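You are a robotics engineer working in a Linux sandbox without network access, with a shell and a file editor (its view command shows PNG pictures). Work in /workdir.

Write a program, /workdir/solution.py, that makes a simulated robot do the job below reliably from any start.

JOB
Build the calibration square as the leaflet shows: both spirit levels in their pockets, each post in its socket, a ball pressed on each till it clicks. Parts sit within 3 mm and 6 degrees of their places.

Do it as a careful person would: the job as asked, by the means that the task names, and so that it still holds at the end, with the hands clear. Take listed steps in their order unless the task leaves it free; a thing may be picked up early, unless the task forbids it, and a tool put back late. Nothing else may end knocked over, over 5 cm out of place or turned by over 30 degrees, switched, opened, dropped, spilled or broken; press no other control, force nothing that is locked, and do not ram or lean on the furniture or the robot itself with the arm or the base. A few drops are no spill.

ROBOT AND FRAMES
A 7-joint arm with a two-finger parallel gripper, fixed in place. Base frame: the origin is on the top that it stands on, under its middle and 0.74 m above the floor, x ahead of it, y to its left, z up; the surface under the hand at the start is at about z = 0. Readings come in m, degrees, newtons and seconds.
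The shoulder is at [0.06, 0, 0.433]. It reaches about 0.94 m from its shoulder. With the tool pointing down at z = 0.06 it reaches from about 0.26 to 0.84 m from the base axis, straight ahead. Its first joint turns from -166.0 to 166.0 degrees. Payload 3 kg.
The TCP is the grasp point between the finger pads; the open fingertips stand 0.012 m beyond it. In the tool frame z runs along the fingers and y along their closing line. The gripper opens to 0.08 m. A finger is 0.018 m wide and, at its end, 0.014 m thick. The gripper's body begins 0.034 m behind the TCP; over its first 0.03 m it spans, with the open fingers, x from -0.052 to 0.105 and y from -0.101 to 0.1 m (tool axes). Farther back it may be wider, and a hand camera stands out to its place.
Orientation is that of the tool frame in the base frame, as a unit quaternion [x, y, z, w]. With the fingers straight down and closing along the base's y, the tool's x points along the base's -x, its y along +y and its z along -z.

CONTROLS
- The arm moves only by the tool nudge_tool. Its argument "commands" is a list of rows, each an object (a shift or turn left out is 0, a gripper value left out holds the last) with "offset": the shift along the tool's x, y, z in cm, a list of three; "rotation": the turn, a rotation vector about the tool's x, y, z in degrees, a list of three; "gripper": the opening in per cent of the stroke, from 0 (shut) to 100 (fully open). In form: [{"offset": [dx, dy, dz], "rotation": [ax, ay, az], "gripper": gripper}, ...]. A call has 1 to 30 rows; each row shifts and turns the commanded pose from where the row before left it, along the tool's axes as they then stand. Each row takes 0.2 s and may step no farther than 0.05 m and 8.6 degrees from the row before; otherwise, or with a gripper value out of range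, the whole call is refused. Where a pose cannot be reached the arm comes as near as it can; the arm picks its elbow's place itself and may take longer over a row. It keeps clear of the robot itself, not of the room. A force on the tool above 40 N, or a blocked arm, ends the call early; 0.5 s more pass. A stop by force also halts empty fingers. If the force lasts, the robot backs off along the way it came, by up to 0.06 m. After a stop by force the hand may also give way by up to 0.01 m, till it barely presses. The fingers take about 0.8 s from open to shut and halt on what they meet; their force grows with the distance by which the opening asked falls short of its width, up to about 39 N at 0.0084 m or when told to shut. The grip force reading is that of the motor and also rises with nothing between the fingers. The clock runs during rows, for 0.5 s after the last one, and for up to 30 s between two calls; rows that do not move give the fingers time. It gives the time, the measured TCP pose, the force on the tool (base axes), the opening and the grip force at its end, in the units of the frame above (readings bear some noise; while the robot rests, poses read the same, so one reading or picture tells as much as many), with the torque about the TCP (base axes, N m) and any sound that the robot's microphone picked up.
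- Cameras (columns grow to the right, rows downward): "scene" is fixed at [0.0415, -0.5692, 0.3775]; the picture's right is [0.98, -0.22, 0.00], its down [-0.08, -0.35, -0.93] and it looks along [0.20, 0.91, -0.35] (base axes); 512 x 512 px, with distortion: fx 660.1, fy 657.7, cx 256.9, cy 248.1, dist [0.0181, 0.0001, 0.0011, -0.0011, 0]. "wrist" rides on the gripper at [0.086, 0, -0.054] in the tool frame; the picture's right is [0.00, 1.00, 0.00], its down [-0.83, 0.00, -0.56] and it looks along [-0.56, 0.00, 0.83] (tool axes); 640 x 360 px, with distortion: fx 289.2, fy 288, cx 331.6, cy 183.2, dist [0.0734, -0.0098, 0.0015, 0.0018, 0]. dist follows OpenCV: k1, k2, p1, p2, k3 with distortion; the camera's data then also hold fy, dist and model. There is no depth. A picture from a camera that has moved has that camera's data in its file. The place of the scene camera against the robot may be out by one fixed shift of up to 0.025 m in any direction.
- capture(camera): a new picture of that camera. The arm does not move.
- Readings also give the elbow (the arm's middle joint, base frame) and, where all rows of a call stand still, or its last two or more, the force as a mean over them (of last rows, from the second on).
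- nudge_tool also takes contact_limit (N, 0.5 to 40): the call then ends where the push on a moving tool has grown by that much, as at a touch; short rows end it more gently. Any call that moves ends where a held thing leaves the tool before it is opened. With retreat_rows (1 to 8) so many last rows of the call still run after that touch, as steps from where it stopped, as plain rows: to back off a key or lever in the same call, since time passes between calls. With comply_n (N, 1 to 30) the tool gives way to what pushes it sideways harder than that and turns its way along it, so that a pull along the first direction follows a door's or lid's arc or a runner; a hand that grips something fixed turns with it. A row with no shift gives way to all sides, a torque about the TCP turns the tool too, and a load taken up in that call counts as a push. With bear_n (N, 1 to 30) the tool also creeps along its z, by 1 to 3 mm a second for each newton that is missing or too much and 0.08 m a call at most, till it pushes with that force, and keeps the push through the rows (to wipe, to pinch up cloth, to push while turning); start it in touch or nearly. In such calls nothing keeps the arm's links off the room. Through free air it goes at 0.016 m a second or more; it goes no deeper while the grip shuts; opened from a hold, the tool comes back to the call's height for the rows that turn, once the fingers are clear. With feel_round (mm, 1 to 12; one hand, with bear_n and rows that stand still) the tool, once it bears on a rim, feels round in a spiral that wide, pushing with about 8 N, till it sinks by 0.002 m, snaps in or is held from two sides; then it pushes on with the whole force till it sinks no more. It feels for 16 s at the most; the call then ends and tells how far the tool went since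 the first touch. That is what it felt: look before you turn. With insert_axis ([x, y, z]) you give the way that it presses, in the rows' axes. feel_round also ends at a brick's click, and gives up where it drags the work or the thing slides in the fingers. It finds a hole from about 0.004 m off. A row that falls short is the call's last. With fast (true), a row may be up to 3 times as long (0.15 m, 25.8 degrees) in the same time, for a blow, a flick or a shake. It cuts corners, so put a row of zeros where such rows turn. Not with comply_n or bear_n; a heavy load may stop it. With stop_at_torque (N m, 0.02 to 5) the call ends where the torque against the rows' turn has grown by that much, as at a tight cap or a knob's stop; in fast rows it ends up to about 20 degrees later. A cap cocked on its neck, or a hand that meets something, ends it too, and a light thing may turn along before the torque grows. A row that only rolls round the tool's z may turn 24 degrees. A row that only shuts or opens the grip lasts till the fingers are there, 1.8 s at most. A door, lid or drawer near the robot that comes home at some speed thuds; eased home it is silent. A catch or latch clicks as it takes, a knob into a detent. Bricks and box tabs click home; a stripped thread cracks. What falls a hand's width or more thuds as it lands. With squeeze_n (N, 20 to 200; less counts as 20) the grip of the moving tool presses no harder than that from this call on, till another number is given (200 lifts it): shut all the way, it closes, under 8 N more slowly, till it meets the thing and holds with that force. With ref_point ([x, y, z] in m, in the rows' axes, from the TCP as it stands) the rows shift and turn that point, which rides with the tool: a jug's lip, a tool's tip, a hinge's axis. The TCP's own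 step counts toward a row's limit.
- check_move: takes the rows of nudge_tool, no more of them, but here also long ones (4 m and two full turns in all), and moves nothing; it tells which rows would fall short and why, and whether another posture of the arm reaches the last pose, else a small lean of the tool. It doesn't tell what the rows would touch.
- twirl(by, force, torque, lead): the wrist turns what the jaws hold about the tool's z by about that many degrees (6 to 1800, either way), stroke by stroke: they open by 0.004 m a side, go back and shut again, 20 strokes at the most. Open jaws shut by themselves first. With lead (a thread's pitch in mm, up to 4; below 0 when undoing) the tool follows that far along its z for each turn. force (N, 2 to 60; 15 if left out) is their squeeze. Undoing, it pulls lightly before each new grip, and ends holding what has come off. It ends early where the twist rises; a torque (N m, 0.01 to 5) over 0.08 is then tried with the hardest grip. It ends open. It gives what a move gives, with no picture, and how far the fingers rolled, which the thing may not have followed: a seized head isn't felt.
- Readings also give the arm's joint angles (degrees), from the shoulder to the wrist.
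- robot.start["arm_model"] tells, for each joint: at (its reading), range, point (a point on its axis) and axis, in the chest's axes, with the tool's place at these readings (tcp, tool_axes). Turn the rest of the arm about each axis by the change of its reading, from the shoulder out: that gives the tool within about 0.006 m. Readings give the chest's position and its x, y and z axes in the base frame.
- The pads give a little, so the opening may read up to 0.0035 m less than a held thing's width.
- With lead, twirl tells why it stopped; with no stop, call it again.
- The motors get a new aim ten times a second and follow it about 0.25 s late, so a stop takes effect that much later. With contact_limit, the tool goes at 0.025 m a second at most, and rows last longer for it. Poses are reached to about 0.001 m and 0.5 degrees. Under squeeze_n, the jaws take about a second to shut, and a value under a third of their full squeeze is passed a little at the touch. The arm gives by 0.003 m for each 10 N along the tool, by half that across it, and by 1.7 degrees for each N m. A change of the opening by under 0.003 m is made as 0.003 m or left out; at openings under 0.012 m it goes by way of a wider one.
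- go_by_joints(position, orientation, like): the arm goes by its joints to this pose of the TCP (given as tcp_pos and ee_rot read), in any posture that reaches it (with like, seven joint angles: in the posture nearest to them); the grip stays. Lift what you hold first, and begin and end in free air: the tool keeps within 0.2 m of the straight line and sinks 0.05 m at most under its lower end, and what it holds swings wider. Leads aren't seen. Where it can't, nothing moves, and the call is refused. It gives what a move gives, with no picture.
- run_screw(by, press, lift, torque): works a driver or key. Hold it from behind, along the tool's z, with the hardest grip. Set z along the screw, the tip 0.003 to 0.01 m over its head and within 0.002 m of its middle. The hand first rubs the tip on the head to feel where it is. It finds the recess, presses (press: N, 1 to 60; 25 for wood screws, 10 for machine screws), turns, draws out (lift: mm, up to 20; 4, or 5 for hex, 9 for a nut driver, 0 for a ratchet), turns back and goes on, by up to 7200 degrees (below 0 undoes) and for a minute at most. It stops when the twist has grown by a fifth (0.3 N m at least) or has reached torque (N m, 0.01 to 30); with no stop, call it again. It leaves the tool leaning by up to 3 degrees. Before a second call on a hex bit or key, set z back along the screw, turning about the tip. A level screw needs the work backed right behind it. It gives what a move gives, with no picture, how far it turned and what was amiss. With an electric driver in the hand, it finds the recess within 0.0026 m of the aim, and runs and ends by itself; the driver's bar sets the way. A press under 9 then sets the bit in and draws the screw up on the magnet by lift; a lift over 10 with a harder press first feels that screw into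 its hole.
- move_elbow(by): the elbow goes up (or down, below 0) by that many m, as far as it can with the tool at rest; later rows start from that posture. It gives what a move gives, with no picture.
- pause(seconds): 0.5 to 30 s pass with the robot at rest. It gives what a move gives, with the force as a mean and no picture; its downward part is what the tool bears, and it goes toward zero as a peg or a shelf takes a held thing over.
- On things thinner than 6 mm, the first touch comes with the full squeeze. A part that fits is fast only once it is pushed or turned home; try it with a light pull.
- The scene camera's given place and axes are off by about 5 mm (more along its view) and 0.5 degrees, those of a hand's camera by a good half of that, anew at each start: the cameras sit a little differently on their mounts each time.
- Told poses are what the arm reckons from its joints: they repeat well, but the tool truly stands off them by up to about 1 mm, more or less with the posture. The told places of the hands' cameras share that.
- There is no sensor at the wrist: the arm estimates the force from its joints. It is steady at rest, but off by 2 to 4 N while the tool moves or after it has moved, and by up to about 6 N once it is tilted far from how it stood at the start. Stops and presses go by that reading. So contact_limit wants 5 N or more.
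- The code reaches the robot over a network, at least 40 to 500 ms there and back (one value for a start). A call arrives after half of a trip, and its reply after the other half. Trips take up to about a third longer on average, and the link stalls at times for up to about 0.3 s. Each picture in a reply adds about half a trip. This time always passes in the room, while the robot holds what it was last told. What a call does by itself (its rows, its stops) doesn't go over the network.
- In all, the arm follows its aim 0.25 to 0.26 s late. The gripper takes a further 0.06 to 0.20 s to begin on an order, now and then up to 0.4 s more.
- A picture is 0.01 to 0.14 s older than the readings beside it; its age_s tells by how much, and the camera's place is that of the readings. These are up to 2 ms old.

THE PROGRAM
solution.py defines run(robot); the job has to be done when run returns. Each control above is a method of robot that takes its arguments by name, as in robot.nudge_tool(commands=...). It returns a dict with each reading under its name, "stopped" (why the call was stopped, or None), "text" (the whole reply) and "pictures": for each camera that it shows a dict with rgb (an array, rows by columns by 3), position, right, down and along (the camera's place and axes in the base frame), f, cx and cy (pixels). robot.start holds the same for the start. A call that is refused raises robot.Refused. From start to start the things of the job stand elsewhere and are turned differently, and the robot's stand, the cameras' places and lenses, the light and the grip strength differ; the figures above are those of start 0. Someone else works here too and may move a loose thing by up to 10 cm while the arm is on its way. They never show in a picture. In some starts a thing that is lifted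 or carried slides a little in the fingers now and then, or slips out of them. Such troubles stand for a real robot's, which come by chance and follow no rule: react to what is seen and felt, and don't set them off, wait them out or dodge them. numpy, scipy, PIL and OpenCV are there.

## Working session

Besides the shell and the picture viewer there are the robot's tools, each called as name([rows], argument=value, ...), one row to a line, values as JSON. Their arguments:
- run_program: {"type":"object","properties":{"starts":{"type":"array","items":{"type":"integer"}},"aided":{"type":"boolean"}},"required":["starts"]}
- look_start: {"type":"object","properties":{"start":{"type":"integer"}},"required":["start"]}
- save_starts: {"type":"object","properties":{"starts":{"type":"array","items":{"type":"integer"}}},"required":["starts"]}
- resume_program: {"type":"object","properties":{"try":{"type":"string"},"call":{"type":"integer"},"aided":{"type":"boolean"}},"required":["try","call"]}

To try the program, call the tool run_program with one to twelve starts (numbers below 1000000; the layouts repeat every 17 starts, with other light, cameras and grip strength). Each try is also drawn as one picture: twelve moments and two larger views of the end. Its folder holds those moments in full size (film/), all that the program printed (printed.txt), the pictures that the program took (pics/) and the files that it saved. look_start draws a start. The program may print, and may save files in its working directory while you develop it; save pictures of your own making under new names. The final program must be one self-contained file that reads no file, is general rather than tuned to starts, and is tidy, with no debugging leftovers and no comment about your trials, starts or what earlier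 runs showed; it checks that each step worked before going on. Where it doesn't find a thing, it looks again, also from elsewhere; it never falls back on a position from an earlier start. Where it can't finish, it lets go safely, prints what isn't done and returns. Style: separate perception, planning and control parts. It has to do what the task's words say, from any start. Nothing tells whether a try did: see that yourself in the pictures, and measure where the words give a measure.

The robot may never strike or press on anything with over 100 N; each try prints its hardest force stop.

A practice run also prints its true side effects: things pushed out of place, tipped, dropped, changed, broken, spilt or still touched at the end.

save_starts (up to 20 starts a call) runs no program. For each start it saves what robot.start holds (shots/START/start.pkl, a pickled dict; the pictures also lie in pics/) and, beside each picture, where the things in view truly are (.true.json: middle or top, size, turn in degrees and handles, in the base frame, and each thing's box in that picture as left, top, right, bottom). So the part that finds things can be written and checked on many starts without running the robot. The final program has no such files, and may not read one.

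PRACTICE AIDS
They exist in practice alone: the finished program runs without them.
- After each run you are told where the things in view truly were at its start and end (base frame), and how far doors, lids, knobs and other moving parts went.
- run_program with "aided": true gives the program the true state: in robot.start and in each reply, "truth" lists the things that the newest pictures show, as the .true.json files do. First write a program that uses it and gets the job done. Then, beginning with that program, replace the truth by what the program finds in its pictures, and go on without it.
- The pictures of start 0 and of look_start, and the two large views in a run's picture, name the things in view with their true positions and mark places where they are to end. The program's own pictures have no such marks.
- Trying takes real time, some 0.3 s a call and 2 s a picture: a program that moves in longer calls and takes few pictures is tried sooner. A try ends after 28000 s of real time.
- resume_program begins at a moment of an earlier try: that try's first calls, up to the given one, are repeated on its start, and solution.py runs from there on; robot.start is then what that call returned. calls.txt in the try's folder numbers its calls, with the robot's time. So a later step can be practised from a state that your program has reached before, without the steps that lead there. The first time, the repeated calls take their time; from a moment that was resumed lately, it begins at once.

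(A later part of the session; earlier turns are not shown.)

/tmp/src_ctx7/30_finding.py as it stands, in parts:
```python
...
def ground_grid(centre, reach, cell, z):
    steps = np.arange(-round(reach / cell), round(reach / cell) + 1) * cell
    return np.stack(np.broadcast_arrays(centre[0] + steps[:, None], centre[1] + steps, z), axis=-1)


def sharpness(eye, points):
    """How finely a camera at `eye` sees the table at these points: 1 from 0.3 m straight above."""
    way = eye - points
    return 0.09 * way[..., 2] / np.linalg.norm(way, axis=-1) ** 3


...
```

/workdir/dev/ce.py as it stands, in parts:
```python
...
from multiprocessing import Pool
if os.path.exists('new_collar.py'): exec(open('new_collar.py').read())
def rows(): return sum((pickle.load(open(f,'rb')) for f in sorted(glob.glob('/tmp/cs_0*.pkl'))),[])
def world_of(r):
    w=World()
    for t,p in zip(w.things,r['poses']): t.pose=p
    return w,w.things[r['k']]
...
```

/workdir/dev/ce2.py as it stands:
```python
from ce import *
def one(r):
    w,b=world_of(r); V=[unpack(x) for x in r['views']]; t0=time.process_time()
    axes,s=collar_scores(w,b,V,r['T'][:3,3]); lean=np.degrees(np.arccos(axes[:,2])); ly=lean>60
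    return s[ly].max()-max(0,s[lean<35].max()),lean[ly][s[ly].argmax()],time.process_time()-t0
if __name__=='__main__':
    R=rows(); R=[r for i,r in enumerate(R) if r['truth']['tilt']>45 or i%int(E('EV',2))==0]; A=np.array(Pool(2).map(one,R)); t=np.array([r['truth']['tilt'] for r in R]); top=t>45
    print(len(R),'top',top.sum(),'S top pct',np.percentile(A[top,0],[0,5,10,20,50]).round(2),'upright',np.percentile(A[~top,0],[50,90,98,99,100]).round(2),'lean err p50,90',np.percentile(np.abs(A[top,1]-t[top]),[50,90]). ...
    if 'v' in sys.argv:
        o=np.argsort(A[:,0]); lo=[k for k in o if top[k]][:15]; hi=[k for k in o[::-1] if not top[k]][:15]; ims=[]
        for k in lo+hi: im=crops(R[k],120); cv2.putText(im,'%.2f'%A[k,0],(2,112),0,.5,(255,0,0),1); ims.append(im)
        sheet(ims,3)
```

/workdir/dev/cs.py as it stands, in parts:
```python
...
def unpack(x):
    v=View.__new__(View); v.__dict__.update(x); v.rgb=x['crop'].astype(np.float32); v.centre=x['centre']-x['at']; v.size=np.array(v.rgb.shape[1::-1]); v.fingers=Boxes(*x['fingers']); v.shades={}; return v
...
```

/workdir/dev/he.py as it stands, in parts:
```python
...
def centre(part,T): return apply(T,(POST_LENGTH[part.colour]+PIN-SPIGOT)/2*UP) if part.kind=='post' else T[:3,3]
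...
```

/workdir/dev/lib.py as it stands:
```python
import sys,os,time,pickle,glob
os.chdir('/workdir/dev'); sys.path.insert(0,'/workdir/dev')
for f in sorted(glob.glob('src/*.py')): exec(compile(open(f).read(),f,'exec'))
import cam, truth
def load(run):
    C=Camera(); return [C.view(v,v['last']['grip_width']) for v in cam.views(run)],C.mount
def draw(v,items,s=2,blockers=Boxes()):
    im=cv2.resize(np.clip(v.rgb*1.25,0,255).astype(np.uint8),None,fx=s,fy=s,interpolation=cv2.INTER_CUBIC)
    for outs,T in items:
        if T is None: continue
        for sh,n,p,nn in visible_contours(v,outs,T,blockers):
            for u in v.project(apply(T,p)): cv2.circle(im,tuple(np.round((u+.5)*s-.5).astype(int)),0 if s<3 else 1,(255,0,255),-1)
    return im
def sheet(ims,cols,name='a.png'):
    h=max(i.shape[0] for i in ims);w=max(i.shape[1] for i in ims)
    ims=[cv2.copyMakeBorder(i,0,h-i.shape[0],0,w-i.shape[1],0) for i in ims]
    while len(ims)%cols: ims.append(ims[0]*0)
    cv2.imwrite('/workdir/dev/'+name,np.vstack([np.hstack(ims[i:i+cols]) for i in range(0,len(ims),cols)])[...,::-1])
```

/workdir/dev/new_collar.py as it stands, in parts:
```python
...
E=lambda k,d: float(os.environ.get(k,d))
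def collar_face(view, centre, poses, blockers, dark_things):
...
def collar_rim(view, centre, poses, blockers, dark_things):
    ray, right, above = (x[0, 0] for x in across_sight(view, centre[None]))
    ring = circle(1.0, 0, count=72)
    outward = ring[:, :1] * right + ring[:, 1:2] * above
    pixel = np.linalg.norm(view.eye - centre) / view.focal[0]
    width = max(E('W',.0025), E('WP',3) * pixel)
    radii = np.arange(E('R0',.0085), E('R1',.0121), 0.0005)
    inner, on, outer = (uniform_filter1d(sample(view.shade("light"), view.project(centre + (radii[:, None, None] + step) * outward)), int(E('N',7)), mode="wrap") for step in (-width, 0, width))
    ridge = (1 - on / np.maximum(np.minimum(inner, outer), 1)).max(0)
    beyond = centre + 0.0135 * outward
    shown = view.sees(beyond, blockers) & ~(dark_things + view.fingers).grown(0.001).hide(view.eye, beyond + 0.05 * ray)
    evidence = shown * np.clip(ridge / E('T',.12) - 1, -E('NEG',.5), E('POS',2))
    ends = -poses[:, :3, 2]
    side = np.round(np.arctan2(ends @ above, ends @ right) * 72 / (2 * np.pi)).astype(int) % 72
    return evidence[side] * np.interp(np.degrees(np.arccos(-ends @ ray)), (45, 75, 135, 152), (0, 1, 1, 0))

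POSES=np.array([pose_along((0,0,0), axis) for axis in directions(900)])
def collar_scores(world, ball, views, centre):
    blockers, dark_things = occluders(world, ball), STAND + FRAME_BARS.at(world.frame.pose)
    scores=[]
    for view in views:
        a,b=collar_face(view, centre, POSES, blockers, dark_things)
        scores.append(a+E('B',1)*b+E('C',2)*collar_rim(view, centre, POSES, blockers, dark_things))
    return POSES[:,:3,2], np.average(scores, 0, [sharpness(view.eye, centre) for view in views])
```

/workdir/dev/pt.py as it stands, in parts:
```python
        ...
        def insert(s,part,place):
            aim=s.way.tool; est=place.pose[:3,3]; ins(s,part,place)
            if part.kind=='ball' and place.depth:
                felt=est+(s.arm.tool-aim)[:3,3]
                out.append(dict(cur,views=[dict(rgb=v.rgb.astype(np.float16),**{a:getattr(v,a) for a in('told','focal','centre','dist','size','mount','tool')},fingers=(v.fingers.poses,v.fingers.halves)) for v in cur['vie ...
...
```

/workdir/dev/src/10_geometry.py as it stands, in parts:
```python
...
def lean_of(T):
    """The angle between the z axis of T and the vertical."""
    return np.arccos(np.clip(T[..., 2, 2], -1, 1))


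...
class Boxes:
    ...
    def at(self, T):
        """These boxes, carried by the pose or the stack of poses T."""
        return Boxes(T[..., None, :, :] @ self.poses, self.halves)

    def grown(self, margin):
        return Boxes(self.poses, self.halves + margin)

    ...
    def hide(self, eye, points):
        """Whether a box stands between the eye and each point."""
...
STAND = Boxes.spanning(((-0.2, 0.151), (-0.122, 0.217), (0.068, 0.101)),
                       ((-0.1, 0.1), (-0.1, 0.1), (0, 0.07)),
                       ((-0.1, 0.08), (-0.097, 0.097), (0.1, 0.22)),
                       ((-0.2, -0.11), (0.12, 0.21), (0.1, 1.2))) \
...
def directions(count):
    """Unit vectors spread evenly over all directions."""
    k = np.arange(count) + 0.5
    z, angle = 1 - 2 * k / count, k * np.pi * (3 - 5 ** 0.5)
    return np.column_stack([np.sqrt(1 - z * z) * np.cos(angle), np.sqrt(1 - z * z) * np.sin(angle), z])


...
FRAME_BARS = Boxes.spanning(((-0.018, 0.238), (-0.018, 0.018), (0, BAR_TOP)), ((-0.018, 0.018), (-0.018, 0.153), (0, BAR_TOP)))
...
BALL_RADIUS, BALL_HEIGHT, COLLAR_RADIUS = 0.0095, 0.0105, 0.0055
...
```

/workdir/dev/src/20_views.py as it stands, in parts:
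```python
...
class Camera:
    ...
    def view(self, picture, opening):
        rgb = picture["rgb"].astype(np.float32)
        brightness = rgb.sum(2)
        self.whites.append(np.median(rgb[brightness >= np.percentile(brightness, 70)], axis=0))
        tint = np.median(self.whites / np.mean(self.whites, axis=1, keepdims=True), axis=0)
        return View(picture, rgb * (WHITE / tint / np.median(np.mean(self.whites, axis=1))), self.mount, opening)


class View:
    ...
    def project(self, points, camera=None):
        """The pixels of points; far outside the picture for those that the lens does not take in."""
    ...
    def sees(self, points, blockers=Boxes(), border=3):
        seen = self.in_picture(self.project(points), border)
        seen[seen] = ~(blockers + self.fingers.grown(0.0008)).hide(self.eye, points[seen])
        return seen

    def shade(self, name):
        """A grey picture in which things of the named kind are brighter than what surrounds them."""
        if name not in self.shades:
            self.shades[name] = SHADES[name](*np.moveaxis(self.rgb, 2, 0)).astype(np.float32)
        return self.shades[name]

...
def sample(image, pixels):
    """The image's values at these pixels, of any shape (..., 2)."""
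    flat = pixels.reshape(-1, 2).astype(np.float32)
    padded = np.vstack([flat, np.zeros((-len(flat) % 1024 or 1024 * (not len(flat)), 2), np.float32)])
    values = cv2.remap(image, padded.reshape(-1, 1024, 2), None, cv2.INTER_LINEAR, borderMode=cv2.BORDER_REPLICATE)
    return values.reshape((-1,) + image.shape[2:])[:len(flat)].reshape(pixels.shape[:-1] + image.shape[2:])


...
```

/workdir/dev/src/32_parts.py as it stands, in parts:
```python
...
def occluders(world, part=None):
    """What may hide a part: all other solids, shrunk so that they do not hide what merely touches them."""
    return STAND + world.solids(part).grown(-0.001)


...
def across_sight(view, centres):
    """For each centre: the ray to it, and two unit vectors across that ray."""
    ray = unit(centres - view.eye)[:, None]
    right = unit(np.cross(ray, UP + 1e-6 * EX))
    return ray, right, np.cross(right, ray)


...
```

View /workdir/dev/a.png

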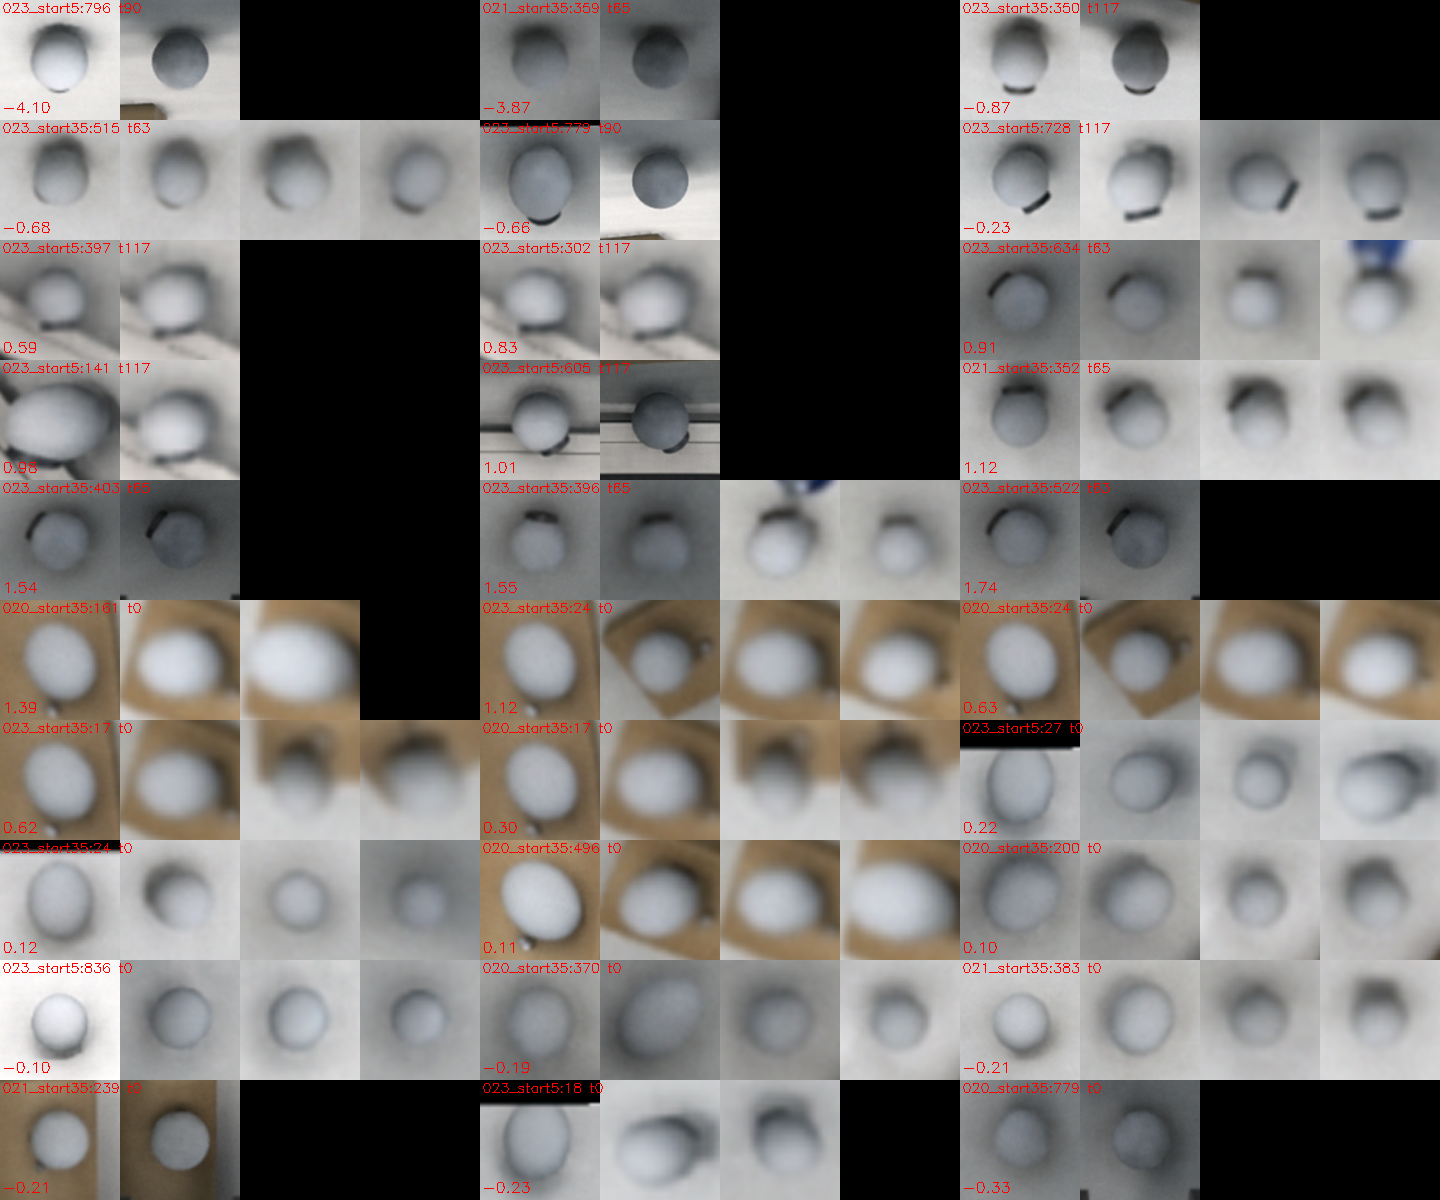

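```bash
cd /workdir/dev; export OMP_NUM_THREADS=1; cat > /tmp/q.py <<'EOF'
import sys; sys.path.insert(0,'/workdir/dev')
from ce import *
np.set_printoptions(linewidth=200,precision=2,suppress=True)
for r in rows():
    if (r['run'],r['call']) in [('023_start5',728),('023_start35',350),('023_start35',634),('023_start35',403)] and r['truth']['tilt']>45:
        w,b=world_of(r); V=[unpack(x) for x in r['views']]; c=r['T'][:3,3]; bl,dk=occluders(w,b),STAND+FRAME_BARS.at(w.frame.pose)
        P=np.array([[*collar_face(v,c,POSES,bl,dk),2*collar_rim(v,c,POSES,bl,dk)] for v in V]); wt=np.array([sharpness(v.eye,c) for v in V]); s=np.average(P.sum(1),0,wt); lean=np.degrees(lean_of(POSES))
        i=np.where(lean>60,s,-99).argmax(); j=np.where(lean<35,s,-99).argmax()
        print(r['run'],r['call'],'err',(c-r['truth']['centre'])*1e3,'w',wt/wt.sum(),'lean',lean[i],lean[j]); print('  lying',*P[:,:,i]); print('  stand',*P[:,:,j])
EOF
python /tmp/q.py; cat /tmp/ts.log; ls /tmp/cs_*|wc -l
```

```text
023_start35 350 err [-0.68  2.4  -0.41] w [0.38 0.62] lean 61.0966654601527 31.78833061705161
  lying [1.56 2.71 2.99] [1.63 2.48 1.01]
  stand [0.   4.05 3.15] [3.51 0.78 2.27]
023_start35 403 err [-1.5   1.07  1.2 ] w [0.35 0.65] lean 69.37670346842557 32.74236313763856
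  lying [0.81 1.69 4.  ] [2.88 1.44 4.  ]
  stand [0.   1.27 4.  ] [0.   2.62 4.  ]
023_start35 634 err [-1.82 -1.4   2.79] w [0.6  0.23 0.1  0.07] lean 75.6539486043184 20.86142432850806
  lying [2.6  0.56 4.  ] [-0.63  0.    4.  ] [-3.58  0.    3.88] [-2.27  0.    0.  ]
  stand [0.   0.12 3.89] [0. 0. 4.] [0.   0.   3.83] [0. 0. 4.]
023_start5 728 err [-0.56 -2.22  1.8 ] w [0.59 0.19 0.13 0.09] lean 110.08008939593832 32.029215367760116
  lying [0.99 1.86 4.  ] [-0.48  0.04  4.  ] [-1.56  0.    4.  ] [0. 0. 4.]
  stand [0.   3.66 3.87] [0.   0.82 3.86] [0.   0.   1.68] [0.   0.   0.96]
4
```

```bash
cd /workdir/dev; export OMP_NUM_THREADS=1; ps aux | grep "ts.py" | wc -l; python - <<'EOF'
s=open('new_collar.py').read()
s=s.replace("    ends = -poses[:, :3, 2]\n","    evidence *= np.clip((E('U0',.55) + outward[:, 2]) / E('U1',.3), 0, 1)\n    ends = -poses[:, :3, 2]\n")
s=s[:s.index("    scores=[]")]+'''    s = np.average([collar_rim(view, centre, POSES, blockers, dark_things) for view in views], 0, [sharpness(view.eye, centre) for view in views])
    return POSES[:,:3,2], np.where(POSES[:,2,2]<.5,s,0)
'''
open('new_collar.py','w').write(s)
EOF
for o in "A=1" "W=.002" "T=.18" "POS=4" "N=11" "U0=.7" "U0=.4"; do echo -n "$o "; env $o python ce2.py; done
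```

```text
4
A=1 119 top 45 S top pct [0.   0.15 0.33 0.76 1.49] upright [0.59 1.41 1.62 1.63 1.63] lean err p50,90 [29. 56.] cpu 0.01
W=.002 119 top 45 S top pct [0.   0.07 0.29 0.67 1.48] upright [0.59 1.34 1.61 1.63 1.63] lean err p50,90 [29. 56.] cpu 0.01
T=.18 119 top 45 S top pct [0.   0.   0.06 0.4  1.21] upright [0.16 0.61 0.76 0.79 0.88] lean err p50,90 [15. 55.] cpu 0.01
POS=4 119 top 45 S top pct [0.   0.15 0.33 0.86 2.31] upright [0.59 1.41 1.63 1.63 1.63] lean err p50,90 [19. 55.] cpu 0.01
N=11 119 top 45 S top pct [0.   0.11 0.32 0.68 1.42] upright [0.5  1.12 1.45 1.48 1.53] lean err p50,90 [29. 56.] cpu 0.01
U0=.7 119 top 45 S top pct [0.   0.23 0.51 0.86 1.89] upright [0.9  1.49 1.72 1.76 1.81] lean err p50,90 [30. 56.] cpu 0.01
U0=.4 119 top 45 S top pct [0.   0.06 0.17 0.44 1.26] upright [0.39 1.21 1.61 1.63 1.63] lean err p50,90 [34. 56.] cpu 0.01
```

```bash
cd /workdir/dev; export OMP_NUM_THREADS=1; python - <<'EOF'
s=open('new_collar.py').read()
s=s.replace("np.maximum(np.minimum(inner, outer), 1))","np.maximum(np.min([inner, outer, np.roll(on,int(E('S',10)),1), np.roll(on,-int(E('S',10)),1)],axis=0), 1))")
s=s.replace("E('POS',2)","E('POS',3)")
open('new_collar.py','w').write(s)
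EOF
for o in "A=1" "S=8" "S=13" "W=.003" "WP=2" "R0=.0095" "N=5" "U0=.7" "U0=.85"; do echo -n "$o "; env $o python ce2.py; done; python ce2.py v
```

```text
A=1 119 top 45 S top pct [0.   0.   0.   0.31 1.42] upright [0.   0.27 0.37 0.45 0.58] lean err p50,90 [13. 56.] cpu 0.01
S=8 119 top 45 S top pct [0.   0.   0.   0.3  1.18] upright [0.   0.1  0.24 0.29 0.42] lean err p50,90 [14. 56.] cpu 0.01
S=13 119 top 45 S top pct [0.   0.   0.02 0.36 1.49] upright [0.09 0.39 0.69 0.79 0.81] lean err p50,90 [16. 56.] cpu 0.01
W=.003 119 top 45 S top pct [0.   0.   0.   0.31 1.44] upright [0.   0.29 0.4  0.45 0.58] lean err p50,90 [16. 56.] cpu 0.01
WP=2 119 top 45 S top pct [0.   0.   0.   0.27 1.33] upright [0.   0.23 0.36 0.44 0.58] lean err p50,90 [13. 56.] cpu 0.01
R0=.0095 119 top 45 S top pct [0.   0.   0.   0.01 0.37] upright [0.   0.27 0.37 0.45 0.58] lean err p50,90 [13. 51.] cpu 0.01
N=5 119 top 45 S top pct [0.   0.   0.   0.38 1.55] upright [0.01 0.3  0.39 0.48 0.62] lean err p50,90 [19. 56.] cpu 0.01
U0=.7 119 top 45 S top pct [0.   0.   0.   0.53 1.63] upright [0.16 0.52 0.98 1.14 1.23] lean err p50,90 [13. 56.] cpu 0.01
U0=.85 119 top 45 S top pct [0.   0.   0.13 0.67 1.93] upright [0.46 1.1  1.5  1.73 2.06] lean err p50,90 [13. 54.] cpu 0.01
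119 top 45 S top pct [0.   0.   0.   0.31 1.42] upright [0.   0.27 0.37 0.45 0.58] lean err p50,90 [13. 56.] cpu 0.01
```

View /workdir/dev/a.png

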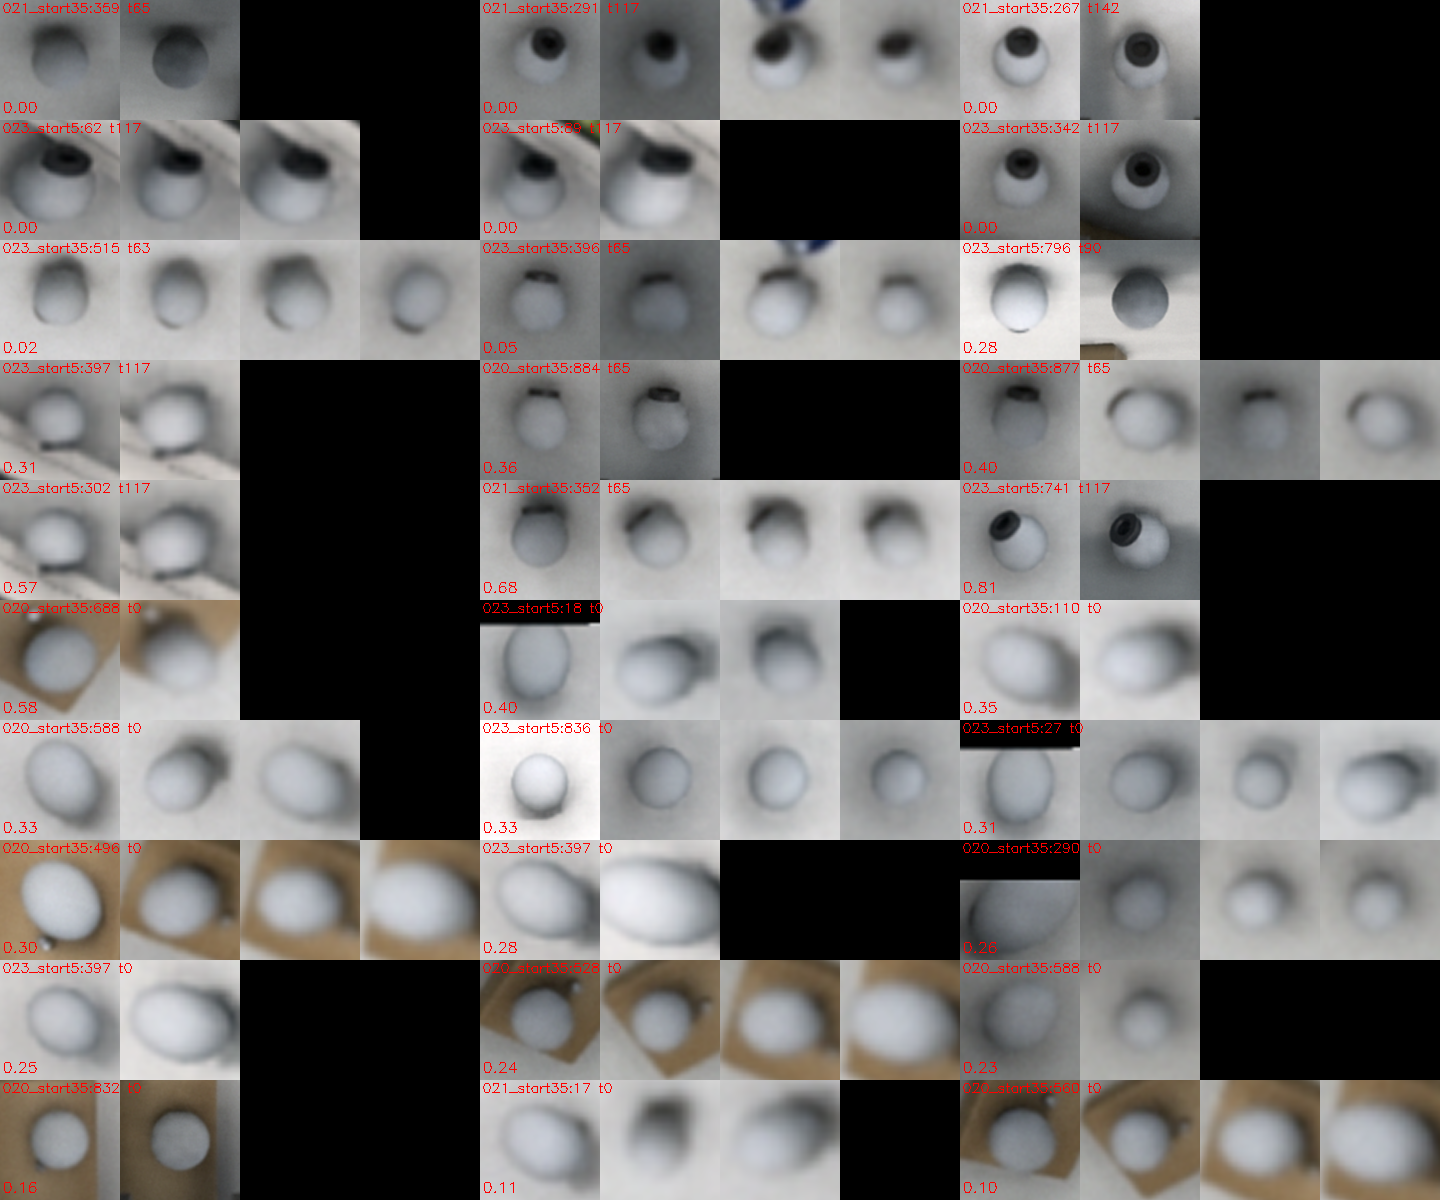

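```bash
cd /workdir/dev; export OMP_NUM_THREADS=1; cp new_collar.py /tmp/collar_rim.py; cat > new_collar.py <<'EOF'
from scipy.ndimage import gaussian_filter
E=lambda k,d: float(os.environ.get(k,d))
def collar_scores(world, ball, views, centre):
    """matched filter version"""
    blockers, axes, cell = occluders(world, ball), directions(500).astype(np.float32), 0.0006
    u, v = np.moveaxis(ground_grid((0, 0), 0.017, cell, 0), 2, 0)[:2]
    dark_things, scores = STAND + FRAME_BARS.at(world.frame.pose), []
    for view in views:
        ray, right, above = (x[0, 0] for x in across_sight(view, centre[None]))
        q = (u[..., None] * right + v[..., None] * above).astype(np.float32)
        r2 = (u * u + v * v).astype(np.float32)
        qa, ra = np.einsum('ijk,hk->hij', q, axes), (axes @ ray).astype(np.float32)[:, None, None] + 1e-6
        ends = ((-BALL_HEIGHT - qa) / ra, (-0.0077 - qa) / ra)
        half = np.sqrt(np.maximum((qa * ra) ** 2 - (1 - ra * ra) * (r2 - qa * qa - COLLAR_RADIUS ** 2), 0))
        enter = np.maximum(np.minimum(*ends), (qa * ra - half) / (1 - ra * ra))
        leave = np.minimum(np.maximum(*ends), (qa * ra + half) / (1 - ra * ra))
        cover = (enter < np.minimum(leave, np.where(r2 < BALL_RADIUS ** 2, -np.sqrt(np.abs(BALL_RADIUS ** 2 - r2)), 1))).astype(np.float32)
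        flat = (centre + q).reshape(-1, 3)
        shown = view.sees(flat, blockers).reshape(u.shape) & ((r2 < BALL_RADIUS ** 2) | ~(dark_things + view.fingers).grown(0.001).hide(view.eye, flat + 0.05 * ray).reshape(u.shape))
        pixel = np.linalg.norm(view.eye - centre) / view.focal[0]
        light = sample(view.shade("light"), view.project(centre + q))
        base = cv2.morphologyEx(light, cv2.MORPH_CLOSE, cv2.getStructuringElement(cv2.MORPH_ELLIPSE, (int(E('K',9)),) * 2))
        usual = np.percentile(light[r2 < 0.008 ** 2], 70)
        dark = np.maximum(1 - light / np.maximum(base, 1), (r2 < E('RA',.0095)**2) * np.clip(E('A',.5) - light / usual, 0, 1) * 3).clip(0, .7)
        tol = E('TOL',.0006)
        dark = gaussian_filter(dark, tol / cell)
        c = 0.6 * gaussian_filter(cover, (0, *2 * [np.hypot(tol, E('PX',1.2) * pixel) / cell]))
        under = np.clip(gaussian_filter(cover[axes[:,2]>np.cos(np.radians(E('L',25)))].max(0), E('G',2))*E('M',2),0,1)
        scores.append((shown * (1-under) * c * (dark - E('D0',.04) - E('H',.3) * c)).sum((1, 2)) * (cell / 0.001) ** 2)
    s=np.average(scores, 0, [sharpness(view.eye, centre) for view in views])
    return axes, np.where(axes[:,2]<.5,s,0)
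EOF
for o in "A=.5" "K=7" "K=13" "H=.15" "D0=.08 H=.15" "TOL=.0003" "L=10" "A=.4"; do echo -n "$o "; env $o python ce2.py; done; ls /tmp/cs_*|wc -l
```

```text
A=.5 119 top 45 S top pct [-0.    0.05  0.46  1.19  2.97] upright [-0.1   0.08  0.34  0.38  0.47] lean err p50,90 [ 4. 10.] cpu 0.27
K=7 119 top 45 S top pct [-0.11  0.    0.11  0.91  2.07] upright [-0.15  0.    0.    0.01  0.01] lean err p50,90 [ 4. 12.] cpu 0.25
K=13 146 top 63 S top pct [0.   0.23 0.7  1.85 5.01] upright [0.17 0.78 1.06 1.18 1.41] lean err p50,90 [ 5. 13.] cpu 0.25
H=.15 146 top 63 S top pct [0.   0.09 0.77 2.   4.72] upright [0.01 0.35 0.93 1.05 1.15] lean err p50,90 [ 6. 14.] cpu 0.27
D0=.08 H=.15 146 top 63 S top pct [-0.11  0.01  0.34  1.37  3.69] upright [-0.19  0.    0.41  0.48  0.59] lean err p50,90 [ 4. 13.] cpu 0.26
TOL=.0003 146 top 63 S top pct [0.   0.04 0.46 1.59 3.73] upright [-0.11  0.08  0.42  0.46  0.57] lean err p50,90 [ 4. 12.] cpu 0.28
L=10 146 top 63 S top pct [-0.    0.04  0.74  1.51  3.45] upright [-0.1   0.11  0.44  0.5   0.53] lean err p50,90 [ 4. 12.] cpu 0.28
A=.4 163 top 63 S top pct [-0.01  0.    0.37  1.    2.23] upright [-0.12  0.07  0.32  0.35  0.47] lean err p50,90 [ 6. 16.] cpu 0.28
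6
```

```bash
cd /workdir/dev; ls; wc -l src/*.py; tail -5 /tmp/ts.log; ls /tmp/ts_*.pkl /tmp/cs_*.pkl | wc -l; ps aux | grep ts.py | head -3
```

```text
a.png
b.png
b1.py
b2.py
b3.py
b4.py
b5.py
ba0.py
bc.py
build.py
c1.py
calls.py
cam.py
ce.py
ce2.py
crops.py
cs.py
d1.py
d2.py
d3.py
d4.py
d5.py
d6.py
d7.py
d8.py
ds.py
e1.py
e2.py
e3.py
e4.py
e5.py
ed.py
fh.py
fk0.py
fr.py
h0.py
h1.py
h2.py
hand0.py
he.py
he2.py
he3.py
he4.py
he5.py
hs.py
hv.py
kin0.py
lib.py
logwrap.py
lp.py
lp2.py
lp3.py
lr.py
meas.py
meas2.py
mont.py
ms0.png
ms1.png
ms2.png
mw0.png
mw1.png
mw2.png
new_collar.py
new_track.py
p1.py
pics.py
plotlay.py
pt.py
pt2.py
pt3.py
r1.py
r2.py
replay.py
s1.py
s2.py
sl.py
sl2.py
sp.py
src
st.py
t1.py
t2.py
t3.py
t4.py
t5.py
t6.py
t7.py
t8.py
t9.py
te.py
tile.py
tr.sh
trap.py
truth.py
truthlog.py
ts.py
tw.py
x_oracle.py
x_probe.py
x_probe2.py
x_survey.py
xlib.py
   437 src/10_geometry.py
   234 src/20_views.py
   127 src/30_finding.py
   320 src/32_parts.py
   159 src/34_tracking.py
   133 src/40_planning.py
    77 src/42_looking.py
   264 src/44_grasping.py
   109 src/50_control.py
   183 src/52_hand.py
   137 src/60_job.py
  2180 total
14
```

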